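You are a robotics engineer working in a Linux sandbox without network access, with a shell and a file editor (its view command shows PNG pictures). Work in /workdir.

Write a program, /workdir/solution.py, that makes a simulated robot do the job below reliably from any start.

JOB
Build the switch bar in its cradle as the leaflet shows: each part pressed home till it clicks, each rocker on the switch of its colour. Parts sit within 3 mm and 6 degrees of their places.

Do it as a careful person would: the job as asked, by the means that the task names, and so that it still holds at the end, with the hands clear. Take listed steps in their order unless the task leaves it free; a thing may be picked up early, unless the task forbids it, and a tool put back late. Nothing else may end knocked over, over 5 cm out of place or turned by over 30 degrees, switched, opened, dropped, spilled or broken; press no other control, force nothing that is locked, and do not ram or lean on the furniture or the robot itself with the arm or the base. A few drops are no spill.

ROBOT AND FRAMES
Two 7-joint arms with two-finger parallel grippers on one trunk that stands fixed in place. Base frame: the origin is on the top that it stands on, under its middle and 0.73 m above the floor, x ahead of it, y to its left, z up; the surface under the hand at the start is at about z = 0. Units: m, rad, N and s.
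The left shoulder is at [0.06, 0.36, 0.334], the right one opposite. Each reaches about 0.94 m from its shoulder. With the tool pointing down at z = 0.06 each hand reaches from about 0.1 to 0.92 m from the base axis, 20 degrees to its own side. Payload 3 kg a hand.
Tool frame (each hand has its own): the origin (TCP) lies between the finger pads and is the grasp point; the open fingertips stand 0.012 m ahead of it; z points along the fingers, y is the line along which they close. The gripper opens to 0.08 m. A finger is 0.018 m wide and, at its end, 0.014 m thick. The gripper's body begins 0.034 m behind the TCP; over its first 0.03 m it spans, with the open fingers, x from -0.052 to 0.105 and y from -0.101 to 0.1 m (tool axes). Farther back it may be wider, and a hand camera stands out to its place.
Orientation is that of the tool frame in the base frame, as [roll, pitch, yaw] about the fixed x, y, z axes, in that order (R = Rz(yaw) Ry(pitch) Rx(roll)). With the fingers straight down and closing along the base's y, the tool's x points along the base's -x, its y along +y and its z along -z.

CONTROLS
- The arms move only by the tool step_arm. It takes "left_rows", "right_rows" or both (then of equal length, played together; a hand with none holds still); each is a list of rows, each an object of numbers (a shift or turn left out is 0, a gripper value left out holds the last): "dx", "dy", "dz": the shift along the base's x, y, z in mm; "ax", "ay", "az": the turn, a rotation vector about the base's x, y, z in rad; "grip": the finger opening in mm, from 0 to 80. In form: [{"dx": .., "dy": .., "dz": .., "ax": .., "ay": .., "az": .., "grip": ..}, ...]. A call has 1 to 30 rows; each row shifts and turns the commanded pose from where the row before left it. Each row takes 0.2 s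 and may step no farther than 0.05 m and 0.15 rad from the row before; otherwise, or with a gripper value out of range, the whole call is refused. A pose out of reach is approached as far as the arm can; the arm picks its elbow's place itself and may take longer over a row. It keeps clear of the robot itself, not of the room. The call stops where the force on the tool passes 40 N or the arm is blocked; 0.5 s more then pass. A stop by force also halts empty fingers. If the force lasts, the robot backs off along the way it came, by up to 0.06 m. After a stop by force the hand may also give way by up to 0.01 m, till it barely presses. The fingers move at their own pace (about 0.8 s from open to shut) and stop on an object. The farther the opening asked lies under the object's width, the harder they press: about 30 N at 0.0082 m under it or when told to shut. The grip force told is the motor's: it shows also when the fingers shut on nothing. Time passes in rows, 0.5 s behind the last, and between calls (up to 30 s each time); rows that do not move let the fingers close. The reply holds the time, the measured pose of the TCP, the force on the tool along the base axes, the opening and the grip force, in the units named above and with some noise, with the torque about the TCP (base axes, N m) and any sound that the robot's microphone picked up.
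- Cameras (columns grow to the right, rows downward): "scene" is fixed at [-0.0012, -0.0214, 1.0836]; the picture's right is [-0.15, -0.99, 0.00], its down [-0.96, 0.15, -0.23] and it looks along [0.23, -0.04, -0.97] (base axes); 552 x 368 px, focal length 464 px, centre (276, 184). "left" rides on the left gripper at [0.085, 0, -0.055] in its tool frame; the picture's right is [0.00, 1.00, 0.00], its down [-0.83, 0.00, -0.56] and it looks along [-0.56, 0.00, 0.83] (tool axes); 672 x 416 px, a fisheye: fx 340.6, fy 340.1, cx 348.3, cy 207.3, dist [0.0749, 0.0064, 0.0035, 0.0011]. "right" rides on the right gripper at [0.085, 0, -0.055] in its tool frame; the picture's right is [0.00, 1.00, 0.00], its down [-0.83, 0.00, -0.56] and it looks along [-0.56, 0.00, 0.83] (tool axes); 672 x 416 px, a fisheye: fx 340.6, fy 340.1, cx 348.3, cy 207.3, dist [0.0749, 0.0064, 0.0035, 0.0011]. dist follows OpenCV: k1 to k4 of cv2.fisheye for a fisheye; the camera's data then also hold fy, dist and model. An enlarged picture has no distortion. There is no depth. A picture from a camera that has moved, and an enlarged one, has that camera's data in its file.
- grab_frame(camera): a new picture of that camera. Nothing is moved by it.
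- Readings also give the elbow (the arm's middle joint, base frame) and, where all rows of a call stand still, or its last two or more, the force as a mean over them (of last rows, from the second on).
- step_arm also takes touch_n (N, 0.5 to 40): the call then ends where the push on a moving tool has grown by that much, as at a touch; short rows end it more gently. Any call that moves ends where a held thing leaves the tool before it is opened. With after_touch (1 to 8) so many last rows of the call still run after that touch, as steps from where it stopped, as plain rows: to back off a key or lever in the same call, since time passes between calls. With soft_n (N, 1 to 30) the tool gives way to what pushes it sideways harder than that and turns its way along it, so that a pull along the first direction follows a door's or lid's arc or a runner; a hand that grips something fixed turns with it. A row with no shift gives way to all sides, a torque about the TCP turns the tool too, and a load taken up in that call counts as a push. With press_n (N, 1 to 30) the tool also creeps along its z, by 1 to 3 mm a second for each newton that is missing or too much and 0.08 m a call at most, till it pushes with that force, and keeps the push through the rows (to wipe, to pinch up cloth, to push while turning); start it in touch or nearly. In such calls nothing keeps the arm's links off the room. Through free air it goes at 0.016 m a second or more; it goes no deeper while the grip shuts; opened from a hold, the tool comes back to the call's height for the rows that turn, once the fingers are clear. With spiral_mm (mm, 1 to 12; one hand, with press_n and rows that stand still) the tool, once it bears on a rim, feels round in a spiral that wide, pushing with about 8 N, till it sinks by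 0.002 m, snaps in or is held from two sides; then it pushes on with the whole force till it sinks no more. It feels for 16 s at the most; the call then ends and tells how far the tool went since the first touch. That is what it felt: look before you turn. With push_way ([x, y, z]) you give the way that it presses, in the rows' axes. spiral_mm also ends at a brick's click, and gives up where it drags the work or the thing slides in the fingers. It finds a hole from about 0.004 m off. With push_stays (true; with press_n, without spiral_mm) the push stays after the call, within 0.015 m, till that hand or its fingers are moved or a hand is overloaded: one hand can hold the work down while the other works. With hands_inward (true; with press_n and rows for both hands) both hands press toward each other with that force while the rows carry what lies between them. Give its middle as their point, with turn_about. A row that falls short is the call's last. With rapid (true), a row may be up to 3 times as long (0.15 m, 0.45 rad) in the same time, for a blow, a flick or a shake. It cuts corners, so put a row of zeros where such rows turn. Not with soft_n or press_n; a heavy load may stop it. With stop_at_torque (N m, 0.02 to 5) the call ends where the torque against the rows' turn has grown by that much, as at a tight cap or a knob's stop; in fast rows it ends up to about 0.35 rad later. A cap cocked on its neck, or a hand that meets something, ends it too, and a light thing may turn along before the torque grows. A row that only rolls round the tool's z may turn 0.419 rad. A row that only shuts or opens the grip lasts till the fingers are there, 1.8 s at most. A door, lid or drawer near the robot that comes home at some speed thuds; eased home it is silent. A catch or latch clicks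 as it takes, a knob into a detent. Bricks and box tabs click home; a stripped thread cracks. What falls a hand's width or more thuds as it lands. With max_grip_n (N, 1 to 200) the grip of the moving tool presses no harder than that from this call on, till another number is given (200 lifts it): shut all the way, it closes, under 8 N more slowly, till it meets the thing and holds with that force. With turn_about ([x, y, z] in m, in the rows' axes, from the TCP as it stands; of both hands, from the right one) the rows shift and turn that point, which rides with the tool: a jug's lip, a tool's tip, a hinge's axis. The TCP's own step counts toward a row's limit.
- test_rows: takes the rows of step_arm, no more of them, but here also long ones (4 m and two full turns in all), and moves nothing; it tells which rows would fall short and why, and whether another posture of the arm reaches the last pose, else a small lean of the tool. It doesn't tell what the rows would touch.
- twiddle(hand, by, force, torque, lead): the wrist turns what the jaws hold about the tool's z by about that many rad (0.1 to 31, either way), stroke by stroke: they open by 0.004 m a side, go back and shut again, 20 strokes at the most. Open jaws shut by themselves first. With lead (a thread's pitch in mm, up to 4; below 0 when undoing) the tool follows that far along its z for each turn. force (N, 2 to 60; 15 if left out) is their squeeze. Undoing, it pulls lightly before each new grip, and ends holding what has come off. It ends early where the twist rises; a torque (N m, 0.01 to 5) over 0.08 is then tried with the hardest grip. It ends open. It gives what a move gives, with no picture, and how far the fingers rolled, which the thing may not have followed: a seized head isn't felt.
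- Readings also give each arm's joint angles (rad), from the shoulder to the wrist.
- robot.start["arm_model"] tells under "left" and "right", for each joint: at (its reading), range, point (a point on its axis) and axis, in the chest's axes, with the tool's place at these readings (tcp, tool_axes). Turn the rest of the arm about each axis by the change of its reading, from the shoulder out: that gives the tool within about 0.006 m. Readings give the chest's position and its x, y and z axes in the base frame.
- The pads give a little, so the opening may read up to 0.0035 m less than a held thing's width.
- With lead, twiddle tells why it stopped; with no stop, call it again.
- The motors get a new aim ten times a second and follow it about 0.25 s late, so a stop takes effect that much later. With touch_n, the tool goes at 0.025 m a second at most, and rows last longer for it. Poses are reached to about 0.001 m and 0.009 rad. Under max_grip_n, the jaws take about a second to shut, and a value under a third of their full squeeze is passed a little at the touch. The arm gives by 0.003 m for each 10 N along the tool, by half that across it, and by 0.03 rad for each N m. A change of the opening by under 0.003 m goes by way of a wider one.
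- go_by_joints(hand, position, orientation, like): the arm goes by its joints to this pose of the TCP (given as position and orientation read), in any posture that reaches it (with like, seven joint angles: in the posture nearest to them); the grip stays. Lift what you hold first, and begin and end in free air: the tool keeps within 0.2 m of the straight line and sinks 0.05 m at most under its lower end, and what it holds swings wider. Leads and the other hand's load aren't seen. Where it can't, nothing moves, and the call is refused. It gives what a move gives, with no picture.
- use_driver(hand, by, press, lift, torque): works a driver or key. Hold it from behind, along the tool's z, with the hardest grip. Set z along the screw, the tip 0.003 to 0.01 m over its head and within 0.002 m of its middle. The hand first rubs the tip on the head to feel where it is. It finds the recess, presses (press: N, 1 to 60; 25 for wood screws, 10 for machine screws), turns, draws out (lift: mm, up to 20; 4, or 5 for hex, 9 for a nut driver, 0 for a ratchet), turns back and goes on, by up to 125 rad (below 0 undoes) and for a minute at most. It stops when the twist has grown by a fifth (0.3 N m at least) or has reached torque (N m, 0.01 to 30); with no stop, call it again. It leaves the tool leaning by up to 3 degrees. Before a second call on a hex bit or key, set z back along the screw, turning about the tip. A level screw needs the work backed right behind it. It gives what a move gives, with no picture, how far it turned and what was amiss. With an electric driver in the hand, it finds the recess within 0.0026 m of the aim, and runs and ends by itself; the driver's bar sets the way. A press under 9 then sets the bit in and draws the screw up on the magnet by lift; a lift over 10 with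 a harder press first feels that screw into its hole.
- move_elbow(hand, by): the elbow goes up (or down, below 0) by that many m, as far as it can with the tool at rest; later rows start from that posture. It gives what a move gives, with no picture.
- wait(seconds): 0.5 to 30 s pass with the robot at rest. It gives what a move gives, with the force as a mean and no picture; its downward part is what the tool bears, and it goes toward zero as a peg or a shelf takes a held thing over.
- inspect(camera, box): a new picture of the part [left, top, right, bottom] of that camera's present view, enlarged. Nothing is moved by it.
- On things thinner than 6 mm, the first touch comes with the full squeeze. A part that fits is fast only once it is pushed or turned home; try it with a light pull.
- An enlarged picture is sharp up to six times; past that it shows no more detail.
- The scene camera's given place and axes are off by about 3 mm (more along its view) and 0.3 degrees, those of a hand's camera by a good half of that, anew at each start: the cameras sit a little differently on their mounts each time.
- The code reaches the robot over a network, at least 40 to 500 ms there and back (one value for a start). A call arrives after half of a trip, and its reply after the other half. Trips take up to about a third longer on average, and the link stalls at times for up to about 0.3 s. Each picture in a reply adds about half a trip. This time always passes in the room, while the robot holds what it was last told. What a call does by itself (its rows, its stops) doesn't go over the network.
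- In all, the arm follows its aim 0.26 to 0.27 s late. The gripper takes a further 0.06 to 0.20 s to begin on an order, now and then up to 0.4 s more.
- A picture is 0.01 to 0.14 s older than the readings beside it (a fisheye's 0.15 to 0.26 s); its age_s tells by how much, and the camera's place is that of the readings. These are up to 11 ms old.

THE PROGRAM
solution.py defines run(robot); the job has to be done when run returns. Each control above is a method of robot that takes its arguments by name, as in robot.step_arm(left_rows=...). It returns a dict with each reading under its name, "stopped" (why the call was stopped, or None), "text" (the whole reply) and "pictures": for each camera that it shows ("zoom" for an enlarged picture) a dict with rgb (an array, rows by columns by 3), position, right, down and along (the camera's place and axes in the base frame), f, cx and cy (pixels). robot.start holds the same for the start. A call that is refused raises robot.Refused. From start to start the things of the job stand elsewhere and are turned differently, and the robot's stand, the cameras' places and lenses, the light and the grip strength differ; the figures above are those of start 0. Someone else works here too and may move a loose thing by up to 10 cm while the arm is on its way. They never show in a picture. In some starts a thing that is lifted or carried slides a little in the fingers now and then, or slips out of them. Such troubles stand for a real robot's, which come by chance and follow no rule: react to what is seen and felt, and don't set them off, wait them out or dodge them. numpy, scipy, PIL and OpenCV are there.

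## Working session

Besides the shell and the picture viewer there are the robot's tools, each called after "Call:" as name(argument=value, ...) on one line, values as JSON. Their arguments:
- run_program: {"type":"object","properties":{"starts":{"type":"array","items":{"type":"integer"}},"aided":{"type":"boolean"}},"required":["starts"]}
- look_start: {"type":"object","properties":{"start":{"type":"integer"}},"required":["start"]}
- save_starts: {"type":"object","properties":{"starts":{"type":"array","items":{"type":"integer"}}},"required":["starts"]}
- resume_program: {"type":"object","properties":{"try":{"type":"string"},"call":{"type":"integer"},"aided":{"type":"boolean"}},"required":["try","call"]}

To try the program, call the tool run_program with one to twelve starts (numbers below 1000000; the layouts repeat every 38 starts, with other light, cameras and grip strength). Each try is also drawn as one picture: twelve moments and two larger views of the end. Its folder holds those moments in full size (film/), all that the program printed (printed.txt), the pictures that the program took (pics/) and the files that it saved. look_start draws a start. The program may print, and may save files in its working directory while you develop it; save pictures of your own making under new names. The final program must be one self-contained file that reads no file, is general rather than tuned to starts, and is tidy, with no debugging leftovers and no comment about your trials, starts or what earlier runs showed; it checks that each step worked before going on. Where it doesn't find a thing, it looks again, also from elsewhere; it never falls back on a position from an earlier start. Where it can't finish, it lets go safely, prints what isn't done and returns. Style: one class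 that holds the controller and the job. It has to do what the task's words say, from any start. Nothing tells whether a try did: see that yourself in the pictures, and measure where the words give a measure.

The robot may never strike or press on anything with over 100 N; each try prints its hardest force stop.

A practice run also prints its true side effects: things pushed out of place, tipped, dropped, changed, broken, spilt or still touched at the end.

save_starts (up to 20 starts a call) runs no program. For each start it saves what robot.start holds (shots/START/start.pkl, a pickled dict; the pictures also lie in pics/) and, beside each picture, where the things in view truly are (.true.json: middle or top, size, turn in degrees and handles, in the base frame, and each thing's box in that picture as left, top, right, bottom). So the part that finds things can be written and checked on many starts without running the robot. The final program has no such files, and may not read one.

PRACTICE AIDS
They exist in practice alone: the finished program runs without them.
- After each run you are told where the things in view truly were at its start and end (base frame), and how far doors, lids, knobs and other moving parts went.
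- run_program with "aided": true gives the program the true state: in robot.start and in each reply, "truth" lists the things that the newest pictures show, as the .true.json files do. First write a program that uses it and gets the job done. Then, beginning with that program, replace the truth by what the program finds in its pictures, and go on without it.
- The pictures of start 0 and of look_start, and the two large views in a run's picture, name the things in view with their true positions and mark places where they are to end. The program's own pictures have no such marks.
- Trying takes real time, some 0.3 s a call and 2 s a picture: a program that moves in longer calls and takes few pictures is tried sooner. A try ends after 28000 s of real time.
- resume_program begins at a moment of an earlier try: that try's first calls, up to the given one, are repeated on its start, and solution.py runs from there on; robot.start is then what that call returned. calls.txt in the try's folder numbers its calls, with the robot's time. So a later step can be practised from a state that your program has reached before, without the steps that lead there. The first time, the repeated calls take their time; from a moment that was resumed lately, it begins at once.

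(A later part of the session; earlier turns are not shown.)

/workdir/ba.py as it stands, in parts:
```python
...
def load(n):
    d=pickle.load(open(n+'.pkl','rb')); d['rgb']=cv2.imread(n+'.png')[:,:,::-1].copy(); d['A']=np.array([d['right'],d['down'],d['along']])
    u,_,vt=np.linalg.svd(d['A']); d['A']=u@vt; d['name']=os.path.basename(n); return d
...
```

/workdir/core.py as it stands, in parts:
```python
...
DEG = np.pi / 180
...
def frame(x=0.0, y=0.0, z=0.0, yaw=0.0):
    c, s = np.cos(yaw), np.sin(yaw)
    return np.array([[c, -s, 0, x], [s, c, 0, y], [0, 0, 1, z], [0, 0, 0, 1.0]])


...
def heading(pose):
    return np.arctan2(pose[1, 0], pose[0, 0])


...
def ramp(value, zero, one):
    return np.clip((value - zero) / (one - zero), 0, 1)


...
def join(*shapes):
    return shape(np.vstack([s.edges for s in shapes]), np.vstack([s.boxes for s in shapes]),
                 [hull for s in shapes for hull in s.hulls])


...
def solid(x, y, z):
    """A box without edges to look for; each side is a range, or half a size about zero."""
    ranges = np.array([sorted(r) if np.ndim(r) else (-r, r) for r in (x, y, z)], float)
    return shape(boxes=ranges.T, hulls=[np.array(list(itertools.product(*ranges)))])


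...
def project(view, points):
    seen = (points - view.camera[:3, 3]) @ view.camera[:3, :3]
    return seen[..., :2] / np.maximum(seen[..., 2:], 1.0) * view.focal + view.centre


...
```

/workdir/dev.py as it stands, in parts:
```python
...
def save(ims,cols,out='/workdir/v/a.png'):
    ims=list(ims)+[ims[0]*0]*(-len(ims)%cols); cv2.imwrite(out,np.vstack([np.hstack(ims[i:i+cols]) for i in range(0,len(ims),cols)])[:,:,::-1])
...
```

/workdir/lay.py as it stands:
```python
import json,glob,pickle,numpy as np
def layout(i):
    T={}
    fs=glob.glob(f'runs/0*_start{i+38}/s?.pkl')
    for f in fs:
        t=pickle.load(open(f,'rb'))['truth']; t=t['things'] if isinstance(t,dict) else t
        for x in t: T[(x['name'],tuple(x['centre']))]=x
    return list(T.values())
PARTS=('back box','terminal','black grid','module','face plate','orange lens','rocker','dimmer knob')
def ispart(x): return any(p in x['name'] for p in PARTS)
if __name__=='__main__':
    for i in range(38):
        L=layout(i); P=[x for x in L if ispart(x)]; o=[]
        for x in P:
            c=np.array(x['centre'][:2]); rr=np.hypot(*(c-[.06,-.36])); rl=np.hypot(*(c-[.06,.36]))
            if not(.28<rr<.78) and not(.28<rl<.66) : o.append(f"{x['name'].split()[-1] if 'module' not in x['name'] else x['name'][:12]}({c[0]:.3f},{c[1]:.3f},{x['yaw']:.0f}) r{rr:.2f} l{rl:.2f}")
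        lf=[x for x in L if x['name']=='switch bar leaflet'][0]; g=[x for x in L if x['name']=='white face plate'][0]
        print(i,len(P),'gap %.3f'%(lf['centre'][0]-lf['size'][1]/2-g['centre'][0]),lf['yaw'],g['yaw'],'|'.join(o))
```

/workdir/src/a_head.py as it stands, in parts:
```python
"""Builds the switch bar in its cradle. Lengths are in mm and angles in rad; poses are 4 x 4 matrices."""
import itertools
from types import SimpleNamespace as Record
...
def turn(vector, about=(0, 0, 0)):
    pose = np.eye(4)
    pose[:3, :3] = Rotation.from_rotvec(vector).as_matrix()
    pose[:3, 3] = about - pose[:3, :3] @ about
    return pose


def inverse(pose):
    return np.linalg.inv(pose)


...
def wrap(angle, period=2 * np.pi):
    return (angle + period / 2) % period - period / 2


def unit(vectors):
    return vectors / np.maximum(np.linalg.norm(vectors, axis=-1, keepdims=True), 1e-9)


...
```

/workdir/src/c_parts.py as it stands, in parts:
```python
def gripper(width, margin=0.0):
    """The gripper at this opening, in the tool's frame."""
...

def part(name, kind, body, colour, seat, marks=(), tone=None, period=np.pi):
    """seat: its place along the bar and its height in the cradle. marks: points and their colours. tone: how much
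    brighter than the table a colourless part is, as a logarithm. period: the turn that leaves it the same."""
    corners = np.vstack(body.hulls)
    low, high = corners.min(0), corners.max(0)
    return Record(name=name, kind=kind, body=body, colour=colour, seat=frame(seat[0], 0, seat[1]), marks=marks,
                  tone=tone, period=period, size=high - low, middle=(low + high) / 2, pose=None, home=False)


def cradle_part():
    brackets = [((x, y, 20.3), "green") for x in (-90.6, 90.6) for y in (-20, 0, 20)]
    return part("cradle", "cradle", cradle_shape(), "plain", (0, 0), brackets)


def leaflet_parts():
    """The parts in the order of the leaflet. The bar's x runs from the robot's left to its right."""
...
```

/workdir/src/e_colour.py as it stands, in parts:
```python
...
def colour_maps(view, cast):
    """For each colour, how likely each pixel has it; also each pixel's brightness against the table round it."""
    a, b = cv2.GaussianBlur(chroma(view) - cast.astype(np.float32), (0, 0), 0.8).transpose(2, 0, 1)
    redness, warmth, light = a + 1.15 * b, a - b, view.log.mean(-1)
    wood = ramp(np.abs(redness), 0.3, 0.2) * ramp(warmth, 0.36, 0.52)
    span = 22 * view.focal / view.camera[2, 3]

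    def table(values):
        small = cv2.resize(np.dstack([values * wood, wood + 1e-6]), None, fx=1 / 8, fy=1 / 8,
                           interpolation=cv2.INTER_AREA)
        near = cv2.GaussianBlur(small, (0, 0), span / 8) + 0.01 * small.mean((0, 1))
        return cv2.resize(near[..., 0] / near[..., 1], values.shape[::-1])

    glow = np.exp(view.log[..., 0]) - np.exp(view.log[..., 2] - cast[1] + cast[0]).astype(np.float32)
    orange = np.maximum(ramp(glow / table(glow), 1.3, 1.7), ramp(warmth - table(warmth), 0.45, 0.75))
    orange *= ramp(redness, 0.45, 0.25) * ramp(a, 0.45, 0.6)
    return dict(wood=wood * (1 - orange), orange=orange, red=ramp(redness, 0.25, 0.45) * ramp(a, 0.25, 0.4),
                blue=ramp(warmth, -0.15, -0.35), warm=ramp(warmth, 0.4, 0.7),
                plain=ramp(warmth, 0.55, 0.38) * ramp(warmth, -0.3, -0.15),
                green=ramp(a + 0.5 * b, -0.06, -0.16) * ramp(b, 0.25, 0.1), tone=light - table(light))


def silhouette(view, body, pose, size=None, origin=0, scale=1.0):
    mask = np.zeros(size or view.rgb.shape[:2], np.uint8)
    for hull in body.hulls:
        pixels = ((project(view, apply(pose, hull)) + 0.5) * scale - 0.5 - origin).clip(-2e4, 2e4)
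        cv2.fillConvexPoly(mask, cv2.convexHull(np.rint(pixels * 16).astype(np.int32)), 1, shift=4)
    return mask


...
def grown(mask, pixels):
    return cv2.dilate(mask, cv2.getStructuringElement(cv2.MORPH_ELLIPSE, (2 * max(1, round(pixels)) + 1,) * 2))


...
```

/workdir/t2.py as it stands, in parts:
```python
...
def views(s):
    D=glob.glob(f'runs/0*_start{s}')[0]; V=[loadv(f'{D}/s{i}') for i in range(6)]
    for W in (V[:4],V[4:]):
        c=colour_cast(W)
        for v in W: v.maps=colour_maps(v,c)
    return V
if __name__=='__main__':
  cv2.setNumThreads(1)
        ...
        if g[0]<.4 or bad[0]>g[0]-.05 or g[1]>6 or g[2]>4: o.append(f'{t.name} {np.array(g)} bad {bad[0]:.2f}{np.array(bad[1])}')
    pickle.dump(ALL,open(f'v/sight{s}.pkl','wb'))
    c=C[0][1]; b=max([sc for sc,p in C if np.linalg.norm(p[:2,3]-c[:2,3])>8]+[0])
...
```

```bash
cd /workdir; D=$(ls -d runs/0*_start56); ls $D $D/film | head -40; python - <<'E'
from dev import *
import lay
P=[(i,x['name'],x['centre'][:2]) for i in range(38) for x in lay.layout(i) if lay.ispart(x) and (x['centre'][0]<.15 or x['centre'][0]>.5)]
for p in P: print(p)
s=pickle.load(open(glob.glob('shots/*/start.pkl')[0],'rb')); print(s['arm_model']['right'])
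E
```

```text
runs/011_start56:
calls.txt
film
film.png
pics
printed.txt
s0.pkl
s0.png
s1.pkl
s1.png
s2.pkl
s2.png
s3.pkl
s3.png
s4.pkl
s4.png
s5.pkl
s5.png
solution.py

runs/011_start56/film:
00_0s.png
01_6s.png
02_6s.png
03_13s.png
04_13s.png
05_20s.png
06_20s.png
07_27s.png
08_27s.png
09_32s.png
10_32s.png
11_32s.png
(1, 'blue switch module', [0.12, 0.195])
(1, 'blue rocker', [0.121, -0.02])
(2, 'white outlet module', [0.109, -0.03])
(3, 'grey dimmer module', [0.111, 0.073])
(3, 'white outlet module', [0.544, 0.163])
(4, 'red terminal strip', [0.125, -0.215])
(4, 'blue switch module', [0.119, 0.155])
(5, 'white outlet module', [0.505, 0.238])
(6, 'grey dimmer module', [0.07, 0.106])
(6, 'red rocker', [0.148, -0.018])
(6, 'blue rocker', [0.144, -0.118])
(7, 'black pilot module', [0.116, 0.083])
(8, 'white outlet module', [0.14, 0.137])
(8, 'cream dimmer knob', [0.145, -0.129])
(9, 'red terminal strip', [0.127, -0.094])
(9, 'red switch module', [0.111, 0.006])
(10, 'white outlet module', [0.117, 0.169])
(10, 'blue rocker', [0.524, -0.305])
(11, 'red terminal strip', [0.131, -0.135])
(11, 'black pilot module', [0.075, 0.13])
(11, 'grey dimmer module', [0.076, -0.013])
(11, 'white outlet module', [0.13, 0.095])
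(12, 'red terminal strip', [0.089, -0.208])
(12, 'blue switch module', [0.057, 0.205])
(12, 'grey dimmer module', [0.12, 0.064])
(12, 'orange lens', [0.106, -0.066])
(13, 'red switch module', [0.147, 0.005])
(13, 'blue switch module', [0.515, 0.313])
(14, 'red rocker', [0.131, -0.104])
(15, 'red terminal strip', [0.515, -0.281])
(15, 'red switch module', [0.14, 0.061])
(16, 'red terminal strip', [0.131, 0.028])
(16, 'black pilot module', [0.112, 0.204])
(16, 'grey dimmer module', [0.139, -0.028])
(16, 'white outlet module', [0.094, 0.089])
(16, 'red rocker', [0.147, -0.11])
(16, 'blue rocker', [0.054, -0.146])
(17, 'black pilot module', [0.513, 0.205])
(17, 'grey dimmer module', [0.133, 0.159])
(18, 'blue rocker', [0.509, -0.437])
(19, 'blue switch module', [0.583, 0.157])
(19, 'cream dimmer knob', [0.048, -0.229])
(20, 'white outlet module', [0.106, 0.098])
(21, 'blue terminal strip', [0.142, -0.019])
(21, 'red switch module', [0.144, 0.13])
(23, 'red switch module', [0.095, 0.101])
(23, 'cream dimmer knob', [0.524, -0.249])
(25, 'blue terminal strip', [0.542, -0.245])
(25, 'blue switch module', [0.092, 0.107])
(25, 'red rocker', [0.114, -0.048])
(26, 'blue terminal strip', [0.107, -0.038])
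(26, 'blue switch module', [0.501, 0.304])
(26, 'white outlet module', [0.147, 0.092])
(27, 'blue terminal strip', [0.052, -0.154])
(27, 'blue switch module', [0.137, 0.186])
(27, 'white outlet module', [0.097, 0.077])
(27, 'orange lens', [0.121, -0.081])
(28, 'blue rocker', [0.147, -0.213])
(28, 'cream dimmer knob', [0.123, -0.094])
(29, 'grey back box', [0.136, -0.117])
(29, 'blue terminal strip', [0.518, -0.342])
(30, 'blue switch module', [0.141, 0.008])
(30, 'red terminal strip', [0.117, -0.181])
(32, 'black pilot module', [0.101, 0.131])
(32, 'blue switch module', [0.502, 0.274])
(33, 'grey back box', [0.102, -0.179])
(33, 'white outlet module', [0.513, 0.238])
(34, 'red switch module', [0.112, 0.094])
(36, 'black pilot module', [0.072, 0.24])
(36, 'white outlet module', [0.541, 0.246])
(36, 'white outlet module', [0.123, 0.131])
(36, 'blue rocker', [0.073, 0.035])
(37, 'red terminal strip', [0.102, -0.076])
(37, 'grey dimmer module', [0.117, 0.178])
(37, 'white outlet module', [0.143, 0.113])
(37, 'orange lens', [0.103, -0.172])
(37, 'blue rocker', [0.141, 0.024])
(37, 'cream dimmer knob', [0.148, -0.222])
{'at': [0.15935, -0.22393, 0.11641, 2.45428, 0.03264, 0.90984, 0.25272], 'range': [[-2.86234, 2.86234], [-1.72788, 1.72788], [-2.86234, 2.86234], [0.10472, 3.03687], [-2.86234, 2.86234], [-0.57596, 3.12414], [-3.64774, 2.07694]], 'point': [[0.06, -0.36, 0.0], [0.06, -0.36, 0.0], [-0.0093, -0.3711, 0.3081], [0.0681, -0.349, 0.3263], [0.4099, -0.2579, 0.1557], [0.4099, -0.2579, 0.1557], [0.4952, -0.2359, 0.0488]], 'axis': [[0.0, 0.0, 1.0], [-0.1587, 0.9873, 0.0], [-0.2192, -0.0352, 0.975], [-0.2694, 0.9627, -0.0258], [0.7644, 0.1975, -0.6138], [-0.2502, 0.9682, 0.0], [0.0001, 0.0, -1.0]], 'slides': [False, False, False, False, False, False, False], 'tcp': [0.4952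, -0.2359, -0.0512], 'tool_axes': [[-1.0, -0.0001, -0.0001], [-0.0001, 1.0, 0.0], [0.0001, 0.0, -1.0]]}
```

View /workdir/runs/010_start56/film.png

```text
The path /workdir/runs/010_start56/film.png does not exist. Please provide a valid path.
```

View /workdir/runs/011_start56/film.png

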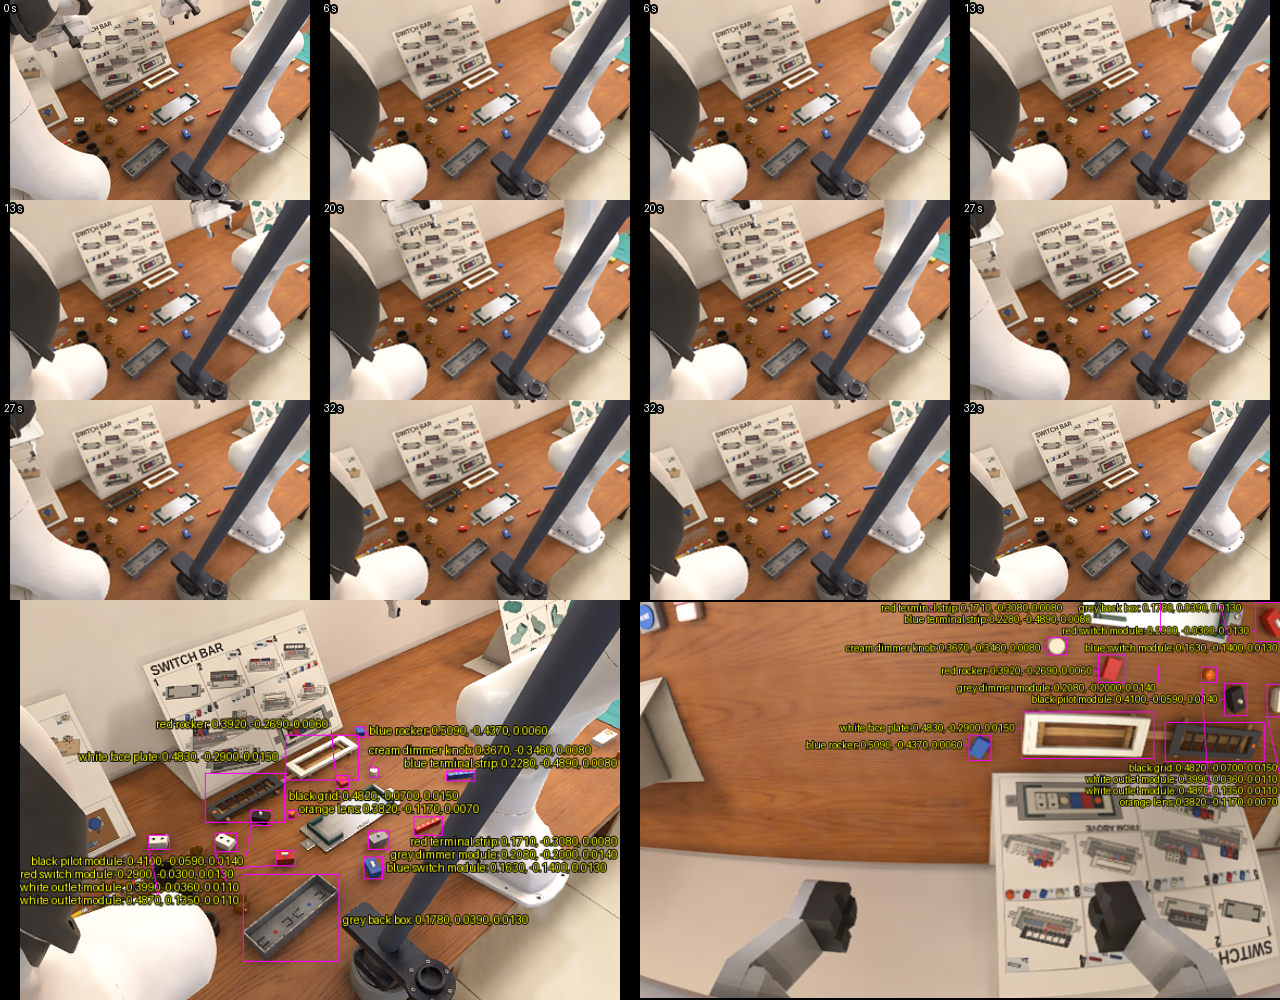

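```bash
cd /workdir; python - <<'E'
s=open('src/c_parts.py').read()
a=s.index('def part(')
b=s.index('def cradle_part')
s=s[:a]+'''# How each kind of part is handled. grip: the height of the middle of the faces that the fingers take. tips: how far
# the fingertips stay above its underside. play: how far the fingers open to let it go. force: what brings it home.
HANDLING = {"box": Record(grip=17, tips=7.7, play=10, force=5), "strip": Record(grip=10, tips=4.7, play=7, force=10),
            "grid": Record(grip=7, tips=1.7, play=6, force=10), "module": Record(grip=16, tips=11, play=10, force=16),
            "plate": Record(grip=4.5, tips=0.6, play=10, force=10), "cap": Record(grip=6, tips=1.4, play=10, force=7)}


def part(name, kind, body, colour, seat, marks=(), tone=None, period=np.pi):
    """seat: its place along the bar and its height in the cradle. marks: points and their colours. tone: how much
    brighter than the table a colourless part is, as a logarithm. period: the turn that leaves it the same."""
    corners = np.vstack(body.hulls)
    low, high = corners.min(0), corners.max(0)
    return Record(name=name, kind=kind, body=body, colour=colour, seat=frame(seat[0], 0, seat[1]), marks=marks,
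                  tone=tone, period=period, corners=corners, size=high - low, middle=(low + high) / 2,
                  long=high[0] - low[0] > 100, handling=HANDLING.get(kind), pose=None, home=False)


'''+s[b:]
open('src/c_parts.py','w').write(s)
E
cat > src/f_map.py <<'E'


# ---------------------------------------------------------------- a map of heights, with a cell for each mm

MAP_CORNER, MAP_CELLS = np.array([-120, -700]), (900, 1400)
LOOSE_HEIGHT, LEAFLET_HEIGHT, LEAFLET_SLOPE = 30, 270, np.tan(62 * DEG)


def height_map(things):
    heights = np.zeros(MAP_CELLS, np.float32)
    for hull in sorted((apply(pose, h) for body, pose in things for h in body.hulls), key=lambda h: h[:, 2].max()):
        cells = np.rint((hull[:, :2] - MAP_CORNER)[:, ::-1] * 16).astype(np.int32)
        cv2.fillConvexPoly(heights, cv2.convexHull(cells), float(hull[:, 2].max()), shift=4)
    return heights


def heights_under(heights, points):
    cells = np.clip(np.rint(points[..., :2] - MAP_CORNER).astype(int), 0, np.array(MAP_CELLS) - 1)
    return heights[cells[..., 0], cells[..., 1]]


def overlap(heights, points, pose):
    """How far the deepest of the points lies under the map's surface."""
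    world = apply(pose, points)
    return (heights_under(heights, world) - world[:, 2]).max()


def clutter_map(views, known):
    """The heights of all that isn't bare table or a known thing. What runs on far away is taken for a leaflet."""
    table = np.dstack([*(np.indices(MAP_CELLS) + MAP_CORNER[:, None, None]), np.zeros(MAP_CELLS)])
    bare, covered, seen = (np.zeros(MAP_CELLS, np.uint8) for _ in range(3))
    for view in views:
        explained = grown(np.max([silhouette(view, *thing) for thing in known], 0), 4 * view.focal / view.camera[2, 3])
        layers = np.dstack([view.maps["table"] > 0.5, explained, np.ones_like(explained)]) * view.free[..., None]
        wood, behind, shown = cv2.remap(layers.astype(np.uint8), project(view, table).astype(np.float32), None,
                                        cv2.INTER_NEAREST).transpose(2, 0, 1)
        bare, covered, seen = bare | wood | behind, covered | (shown & ~wood & ~behind), seen | shown
    patches, _ = ndimage.label(1 - grown(1 - bare, 2))
    other = 1 - grown((patches == np.bincount(patches[patches > 0]).argmax()).astype(np.uint8), 6)
    other = grown(other, 4)
    rows = np.arange(MAP_CELLS[0])[:, None]
    since = np.maximum.accumulate(np.where(other, -1, rows))
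    until = np.minimum.accumulate(np.where(other, MAP_CELLS[0], rows)[::-1])[::-1]
    leaflet = (since >= 0) & (until == MAP_CELLS[0]) & (np.take_along_axis(seen, (since + 15).clip(0, rows.max()), 0) > 0)
    slope = np.minimum((rows - since) * LEAFLET_SLOPE, LEAFLET_HEIGHT)
    return (other * np.where(leaflet, slope, LOOSE_HEIGHT)).astype(np.float32)
E
python - <<'E'
s=open('/workdir/src/e_colour.py').read()
s=s.replace('''    return dict(wood=wood * (1 - orange), orange=orange,''','''    return dict(table=ramp(np.abs(redness), 0.3, 0.2) * ramp(warmth, 0.3, 0.46) * (1 - orange), wood=wood * (1 - orange), orange=orange,''')
open('/workdir/src/e_colour.py','w').write(s)
E
cat > t4.py <<'E'
from dev import *
from t2 import views
def scene(s):
    V=views(s); A=pickle.load(open(f'v/sight{s}.pkl','rb')); P=leaflet_parts(); c=cradle_part(); c.pose=A['cradle'][0][1]
    if np.sin(heading(c.pose))>0: c.pose=c.pose@frame(yaw=np.pi)
    M=sorted([(sc,i,p) for i,t in enumerate(P) for sc,p in A[t.name.replace('second','first')]],key=lambda m:-m[0])
    for sc,i,p in M:
        if P[i].pose is None and not any(o.pose is not None and np.linalg.norm(o.pose[:2,3]-p[:2,3])<15 for o in P): P[i].pose=p
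    return V,c,P
if __name__=='__main__':
    ims=[]
    for s in map(int,sys.argv[1:]):
        V,c,P=scene(s); K=[(t.body,t.pose) for t in P+[c]]; H=clutter_map(V,K); G=height_map(K)
        im=cv2.applyColorMap(np.clip(H**.5*15,0,255).astype(np.uint8),cv2.COLORMAP_VIRIDIS)[:,:,::-1].copy(); im[G>0]=(255,255,255)
        im=cv2.resize(im[::-1,::-1][:,100:1350],None,fx=.3,fy=.3,interpolation=cv2.INTER_AREA); cv2.putText(im,str(s),(5,15),0,.5,(255,0,0)); ims.append(im)
    save(ims,5)
E
time python t4.py $(seq 38 57)
```

```text
real	0m41.258s
user	0m38.164s
sys	0m3.011s
```

View /workdir/v/a.png

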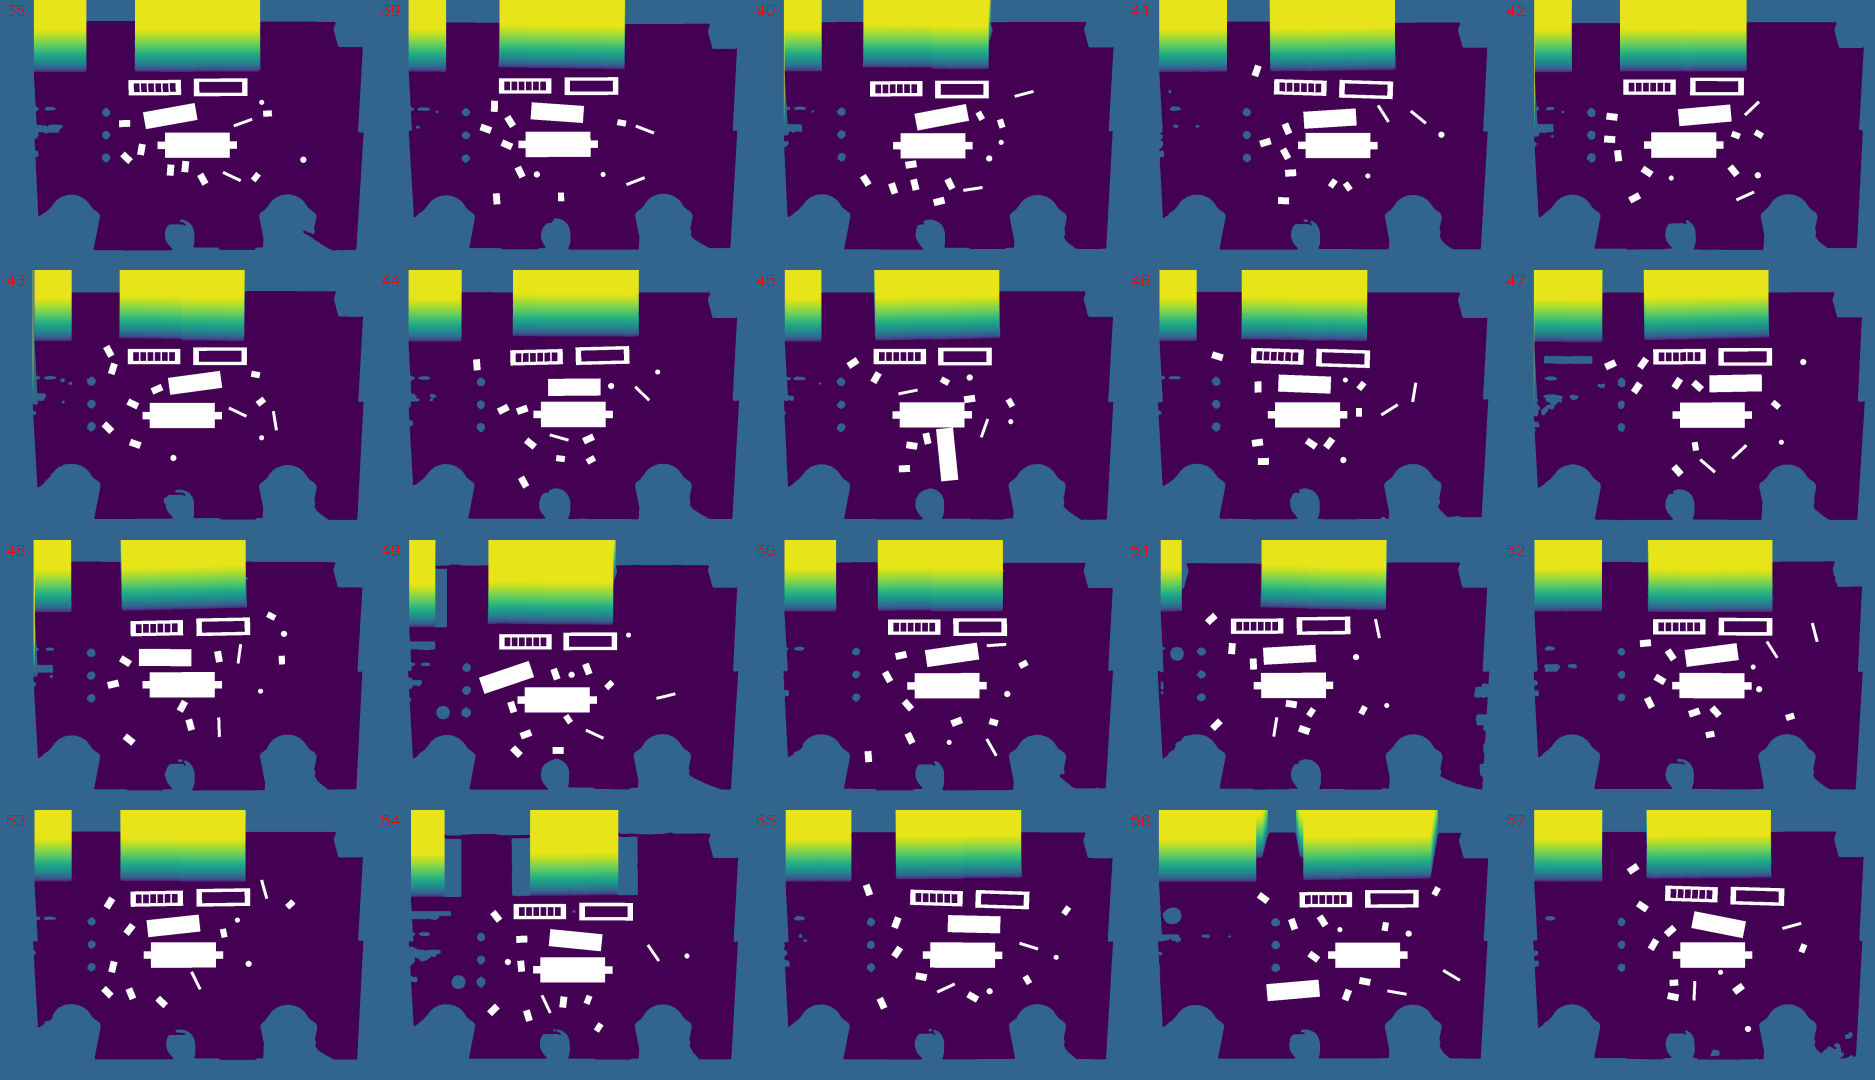

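```bash
cd /workdir; python - <<'E'
s=open('/workdir/src/e_colour.py').read()
a=s.index('    return dict(table=')
b=s.index('def silhouette')
s=s[:a]+'''    tone = light - table(light)
    bare = ramp(np.abs(redness), 0.3, 0.2) * ramp(warmth, 0.3, 0.46) * ramp(tone, -0.75, -0.55)
    return dict(wood=wood * (1 - orange), bare=bare * (1 - orange), tone=tone, orange=orange,
                red=ramp(redness, 0.25, 0.45) * ramp(a, 0.25, 0.4), blue=ramp(warmth, -0.15, -0.35),
                green=ramp(a + 0.5 * b, -0.06, -0.16) * ramp(b, 0.25, 0.1), warm=ramp(warmth, 0.4, 0.7),
                plain=ramp(warmth, 0.55, 0.38) * ramp(warmth, -0.3, -0.15))


'''+s[b:]
open('/workdir/src/e_colour.py','w').write(s)
s=open('/workdir/src/f_map.py').read()
a=s.index('def clutter_map')
s=s[:a]+'''def clutter_map(views, known):
    """The heights of all that isn't bare table or a known thing. What runs on far away is taken for a leaflet."""
    table = np.dstack([*(np.indices(MAP_CELLS) + MAP_CORNER[:, None, None]), np.zeros(MAP_CELLS)])
    seen = np.zeros(MAP_CELLS + (2,), np.uint8)
    for view in views:
        explained = grown(np.max([silhouette(view, *thing) for thing in known], 0), 4 * view.focal / view.camera[2, 3])
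        layers = np.dstack([(view.maps["bare"] > 0.5) | explained, view.free]) * view.free[..., None]
        seen |= cv2.remap(layers, project(view, table).astype(np.float32), None, cv2.INTER_NEAREST)
    bare, shown = seen[..., 0], seen[..., 1]
    patches, _ = ndimage.label(1 - grown(1 - bare, 3))
    other = grown(1 - grown(np.uint8(patches == np.bincount(patches[patches > 0]).argmax()), 6), 3)
    rows = np.arange(MAP_CELLS[0])[:, None]
    since = np.maximum.accumulate(np.where(other, -1, rows))
    until = np.minimum.accumulate(np.where(other, MAP_CELLS[0], rows)[::-1])[::-1]
    leaflet = (since > 0) & (until - since > 120) & (np.take_along_axis(shown, np.minimum(since + 15, rows[-1]), 0) > 0)
    slope = np.minimum((rows - since) * LEAFLET_SLOPE, LEAFLET_HEIGHT)
    return (other * np.where(leaflet, slope, LOOSE_HEIGHT)).astype(np.float32)
'''
open('/workdir/src/f_map.py','w').write(s)
E
cat > src/g_plan.py <<'E'


# ---------------------------------------------------------------- ways and grasps

FEET = {"left": np.array([60.0, 360, 0]), "right": np.array([60.0, -360, 0])}
DOWN = np.diag([-1.0, 1, -1, 1])
PITCH_RANGE = -26 * DEG, 45 * DEG


def lattice(body):
    """Points spread through the shape's boxes."""
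    points = []
    for low, high in body.boxes:
        spacing = max(5, np.linalg.norm(high - low) / 18)
        points += itertools.product(*(np.linspace(a, b, int((b - a) / spacing) + 2) for a, b in zip(low, high)))
    return np.array(points)


@functools.lru_cache(maxsize=None)
def hand_points(width):
    return lattice(join(gripper(width), solid((26, 105), 28, (-110, -42))))


def arm_terms(hand, pose):
    """A tool pose as its distance, bearing and height from the arm's foot, the wrist's twist and the tool's swing."""
    x, y, z = pose[:3, 3] - FEET[hand]
    swing = unit(np.cross(-Z, pose[:3, 2])) * np.arccos(np.clip(-pose[2, 2], -1, 1))
    yaw, bearing = heading(turn(-swing) @ pose @ DOWN), np.arctan2(y, x)
    return np.r_[np.hypot(x, y), bearing, z, wrap(yaw - bearing - np.pi / 4), apply(frame(yaw=-yaw), swing)[:2]]


def arm_pose(hand, terms):
    distance, bearing, z, twist, *swing = terms
    place = FEET[hand] + (distance * np.cos(bearing), distance * np.sin(bearing), z)
    return frame(*place, twist + bearing + np.pi / 4) @ turn([*swing, 0]) @ DOWN


def strain(hand, pose):
    """How awkward a tool pose is for the arm: 0 at ease, 10 at about its limits."""
    wrist = np.linalg.norm((apply(pose, -207 * Z) - FEET[hand])[:2])
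    twist = abs(arm_terms(hand, pose)[3])
    return 10 * (max(0, (340 - wrist) / 120) ** 2 + max(0, (wrist - 660) / 140) ** 2 + max(0, (twist - 2.3) / 0.5) ** 2)


def way(hand, start, goal, points, heights):
    """Poses along an arc round the arm's foot, lifted so that the tool's points stay over the map's surface."""
    a, b = arm_terms(hand, start), arm_terms(hand, goal)
    out, bearing, up, twist, *swing = b - a
    count = max(np.linalg.norm([out, bearing * max(a[0], b[0]), up]) / 15,
                np.linalg.norm([twist + bearing, *swing]) / 0.1)
    poses = [arm_pose(hand, terms) for terms in np.linspace(a, b, int(count) + 2)]
    lifts = ndimage.maximum_filter1d([max(0.0, overlap(heights, points, pose)) for pose in poses], 3)
    steps = np.arange(len(poses))
    lifts = (lifts - 12 * np.abs(steps - steps[:, None])).max(1)
    return [frame(z=lift) @ pose for lift, pose in zip(lifts, poses)]


def upright(pose):
    return pose[2, 2] > 0.97


def twins(thing, pose, steps=2):
    """The poses at which the thing looks the same; a round one is turned in so many steps."""
    count = round(2 * np.pi / thing.period) if thing.period else steps
    return [pose @ frame(yaw=2 * np.pi * i / count) for i in range(count)]


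def grasps(thing, pose):
    """The ways to take the thing where it lies. A fitting grasp is one that can also put it into the bar."""
    across = [(0, 3.6, True)] if thing.kind == "grid" else [(1, thing.size[1], True)]
    if thing.period and not thing.long:
        across.append((0, thing.size[0], False))
    lowest = apply(pose, thing.corners)[:, 2].min()
    floor = lowest + (thing.handling.tips if upright(pose) else 1.4)
    pitches = [0] if thing.long else [0, -8, 8, -16, 16, -26, 26, 45]
    leans = [(0, 0)] + [(s * a, s * b) for s in (-1, 1) for a, b in ((7, 0), (9, 7)) if thing.kind == "plate"]
    for spin in np.arange(0, 180, 15) if thing.period == 0 and abs(pose[2, 2]) > 0.97 else [0]:
        lying = pose @ frame(yaw=spin * DEG)
        middle = apply(lying, thing.handling.grip * Z)
        for (axis, width, fitting), side, pitch, (lean, aside), room in itertools.product(
                across, (-1, 1), pitches, leans, (6, 3)):
            closing = side * lying[:3, axis]
            if abs(closing[2]) > 0.5:
                continue
            level = frame(*middle, np.arctan2(-closing[0], closing[1]))
            tool = level @ turn(X * lean * DEG) @ turn(Y * pitch * DEG) @ DOWN
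            dip = 12.3 * np.cos(pitch * DEG) + 9 * abs(np.sin(pitch * DEG))
            tool = tool @ frame(z=min(0, (middle[2] - floor - dip) / np.cos(pitch * DEG)))
            yield Record(pose=lying, tool=frame(*level[:3, 1] * aside) @ tool, grip=inverse(tool) @ lying, width=width,
                         opening=round(min(80, width + 2 * (room + abs(aside)))), pitch=pitch * DEG, level=level,
                         fitting=fitting and upright(pose) and abs(pitch) < 20,
                         cost=(pitch / 16) ** 2 + abs(lean) / 5 + abs(aside) / 5 + (6 - room) / 2)


def crowding(maps, width, tool):
    """How near the hand comes to other things: 0 well clear, 10 at a touch."""
    return sum(weight * np.clip(overlap(heights, hand_points(width), tool), 0, most)
               for heights, weight, most in zip(maps, (6, 1, 0.3), (30, 4, 4)))
E
sed -i 's/^import itertools/import functools\nimport itertools/' src/a_head.py
cat > t5.py <<'E'
from t4 import *
import time
for s in map(int,sys.argv[1:]):
    V,c,P=scene(s); H=clutter_map(V,[(t.body,t.pose) for t in P+[c]]); o=[]; t0=time.time()
    for t in P:
        G=np.maximum(H,height_map([(u.body,u.pose) for u in P+[c] if u is not t])); maps=[grown(G,r) for r in (1,3,8)]
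        best=[]
        for g in grasps(t,t.pose):
            cr=crowding(maps,g.opening,g.tool)
            for h in FEET:
                st=strain(h,g.tool)
                if g.fitting:
                    for seat in twins(t,c.pose@t.seat):
                        T=seat@inverse(g.grip); body=hand_points(10); body=body[body[:,2]<-33]
                        best.append((g.cost+cr+st+strain(h,T)+6*max(0,overlap(maps[1],body,T)),'D',h[0],round(cr),round(st),round(g.pitch/DEG),g.opening))
                best.append((g.cost+cr+st+15,'R',h[0],round(cr),round(st),round(g.pitch/DEG),g.opening))
        b=min(best)
        if b[0]>6: o.append(f'{t.name} {b[0]:.0f} {b[1]}{b[2]} c{b[3]} s{b[4]} p{b[5]} o{b[6]}')
        t.pose=c.pose@t.seat
    print(s,' | '.join(o),flush=True)
E
export OMP_NUM_THREADS=1 OPENBLAS_NUM_THREADS=1; python -c "import dev"; time (python t5.py $(seq 38 56) > v/o1.txt 2>&1 &  sleep 2; python t5.py $(seq 57 75) > v/o2.txt 2>&1; wait); cat v/o1.txt v/o2.txt
```

```text
38 pilot 16 Rl c1 s0 p0 o34 | face plate 101 Dl c100 s0 p0 o70
39 face plate 33 Dl c32 s0 p0 o70
40 
41 second outlet 17 Rl c1 s0 p-16 o34
42 face plate 112 Dl c111 s0 p0 o70
43 face plate 112 Dl c111 s0 p0 o70
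44 
45 face plate 33 Dl c32 s0 p0 o70
46 face plate 33 Dl c32 s0 p0 o70
47 blue rocker 15 Rl c0 s0 p0 o31
48 
49 face plate 67 Dl c66 s0 p0 o70 | red rocker 20 Rl c2 s0 p-26 o31
50 face plate 90 Dr c88 s0 p0 o70
51 face plate 67 Dl c66 s0 p0 o70
52 face plate 135 Dr c133 s0 p0 o70
53 face plate 90 Dl c88 s0 p0 o70
54 pilot 15 Rr c0 s0 p0 o34 | face plate 67 Dl c66 s0 p0 o70
55 
56 blue strip 12 Dr c0 s9 p16 o21 | red rocker 15 Rr c0 s0 p0 o31
57 blue switch 66 Rl c51 s0 p-8 o34
58 face plate 78 Dl c77 s0 p0 o70
59 face plate 56 Dr c55 s0 p0 o70
60 face plate 56 Dl c55 s0 p0 o70
61 face plate 124 Dl c122 s0 p0 o70 | red rocker 15 Rl c0 s0 p0 o31
62 face plate 11 Dl c9 s0 p0 o70
63 blue strip 16 Rr c1 s0 p0 o76 | second outlet 15 Rl c0 s0 p0 o34 | face plate 22 Dl c21 s0 p0 o70
64 blue switch 15 Rl c0 s0 p0 o34 | face plate 78 Dl c77 s0 p0 o70
65 red switch 8 Dr c5 s0 p16 o42
66 second outlet 15 Rl c0 s0 p0 o34
67 blue strip 15 Rr c0 s0 p0 o76 | face plate 79 Dr c77 s0 p0 o70
68 face plate 67 Dr c66 s0 p0 o70
69 face plate 45 Dr c43 s0 p0 o70
70 face plate 124 Dl c122 s0 p0 o70
71 blue strip 17 Rl c1 s0 p16 o76
72 face plate 124 Dl c122 s0 p0 o70
73 second outlet 24 Rr c1 s0 p45 o48 | face plate 22 Dl c21 s0 p0 o70
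74 pilot 42 Rr c25 s0 p-26 o48 | dimmer 15 Rr c0 s0 p0 o34 | second outlet 15 Rl c0 s0 p-8 o34 | face plate 22 Dl c21 s0 p0 o70 | blue rocker 15 Rr c0 s0 p0 o31
75 blue switch 15 Rl c0 s0 p0 o34
real	3m26.161s
user	6m26.764s
sys	0m6.458s
```

```bash
cd /workdir; python - <<'E'
from t4 import *
import lay
ims=[]
for s,i,name in ((57,4,'blue switch'),(74,5,'pilot'),(73,3,'second outlet'),(49,2,'dimmer')):
    V,c,P=scene(s); t=[t for t in P if t.name==name][0]; print(s,name,t.pose[:2,3],heading(t.pose)/DEG)
    v=min(V,key=lambda v:np.linalg.norm(project(v,t.pose[:3,3])-336)); u=project(v,t.pose[:3,3])
    ims.append(cv2.resize(cv2.getRectSubPix(v.rgb,(320,320),tuple(u.tolist()))[::-1,::-1],(460,460)))
save(ims,4)
E
```

```text
57 blue switch [583.02 155.55] 34.785846062584284
74 pilot [ 71.34 238.87] 130.6717853546938
73 second outlet [235.88  59.35] 142.51415872457034
49 dimmer [ 77.98 -10.87] 0.7952827315059596
```

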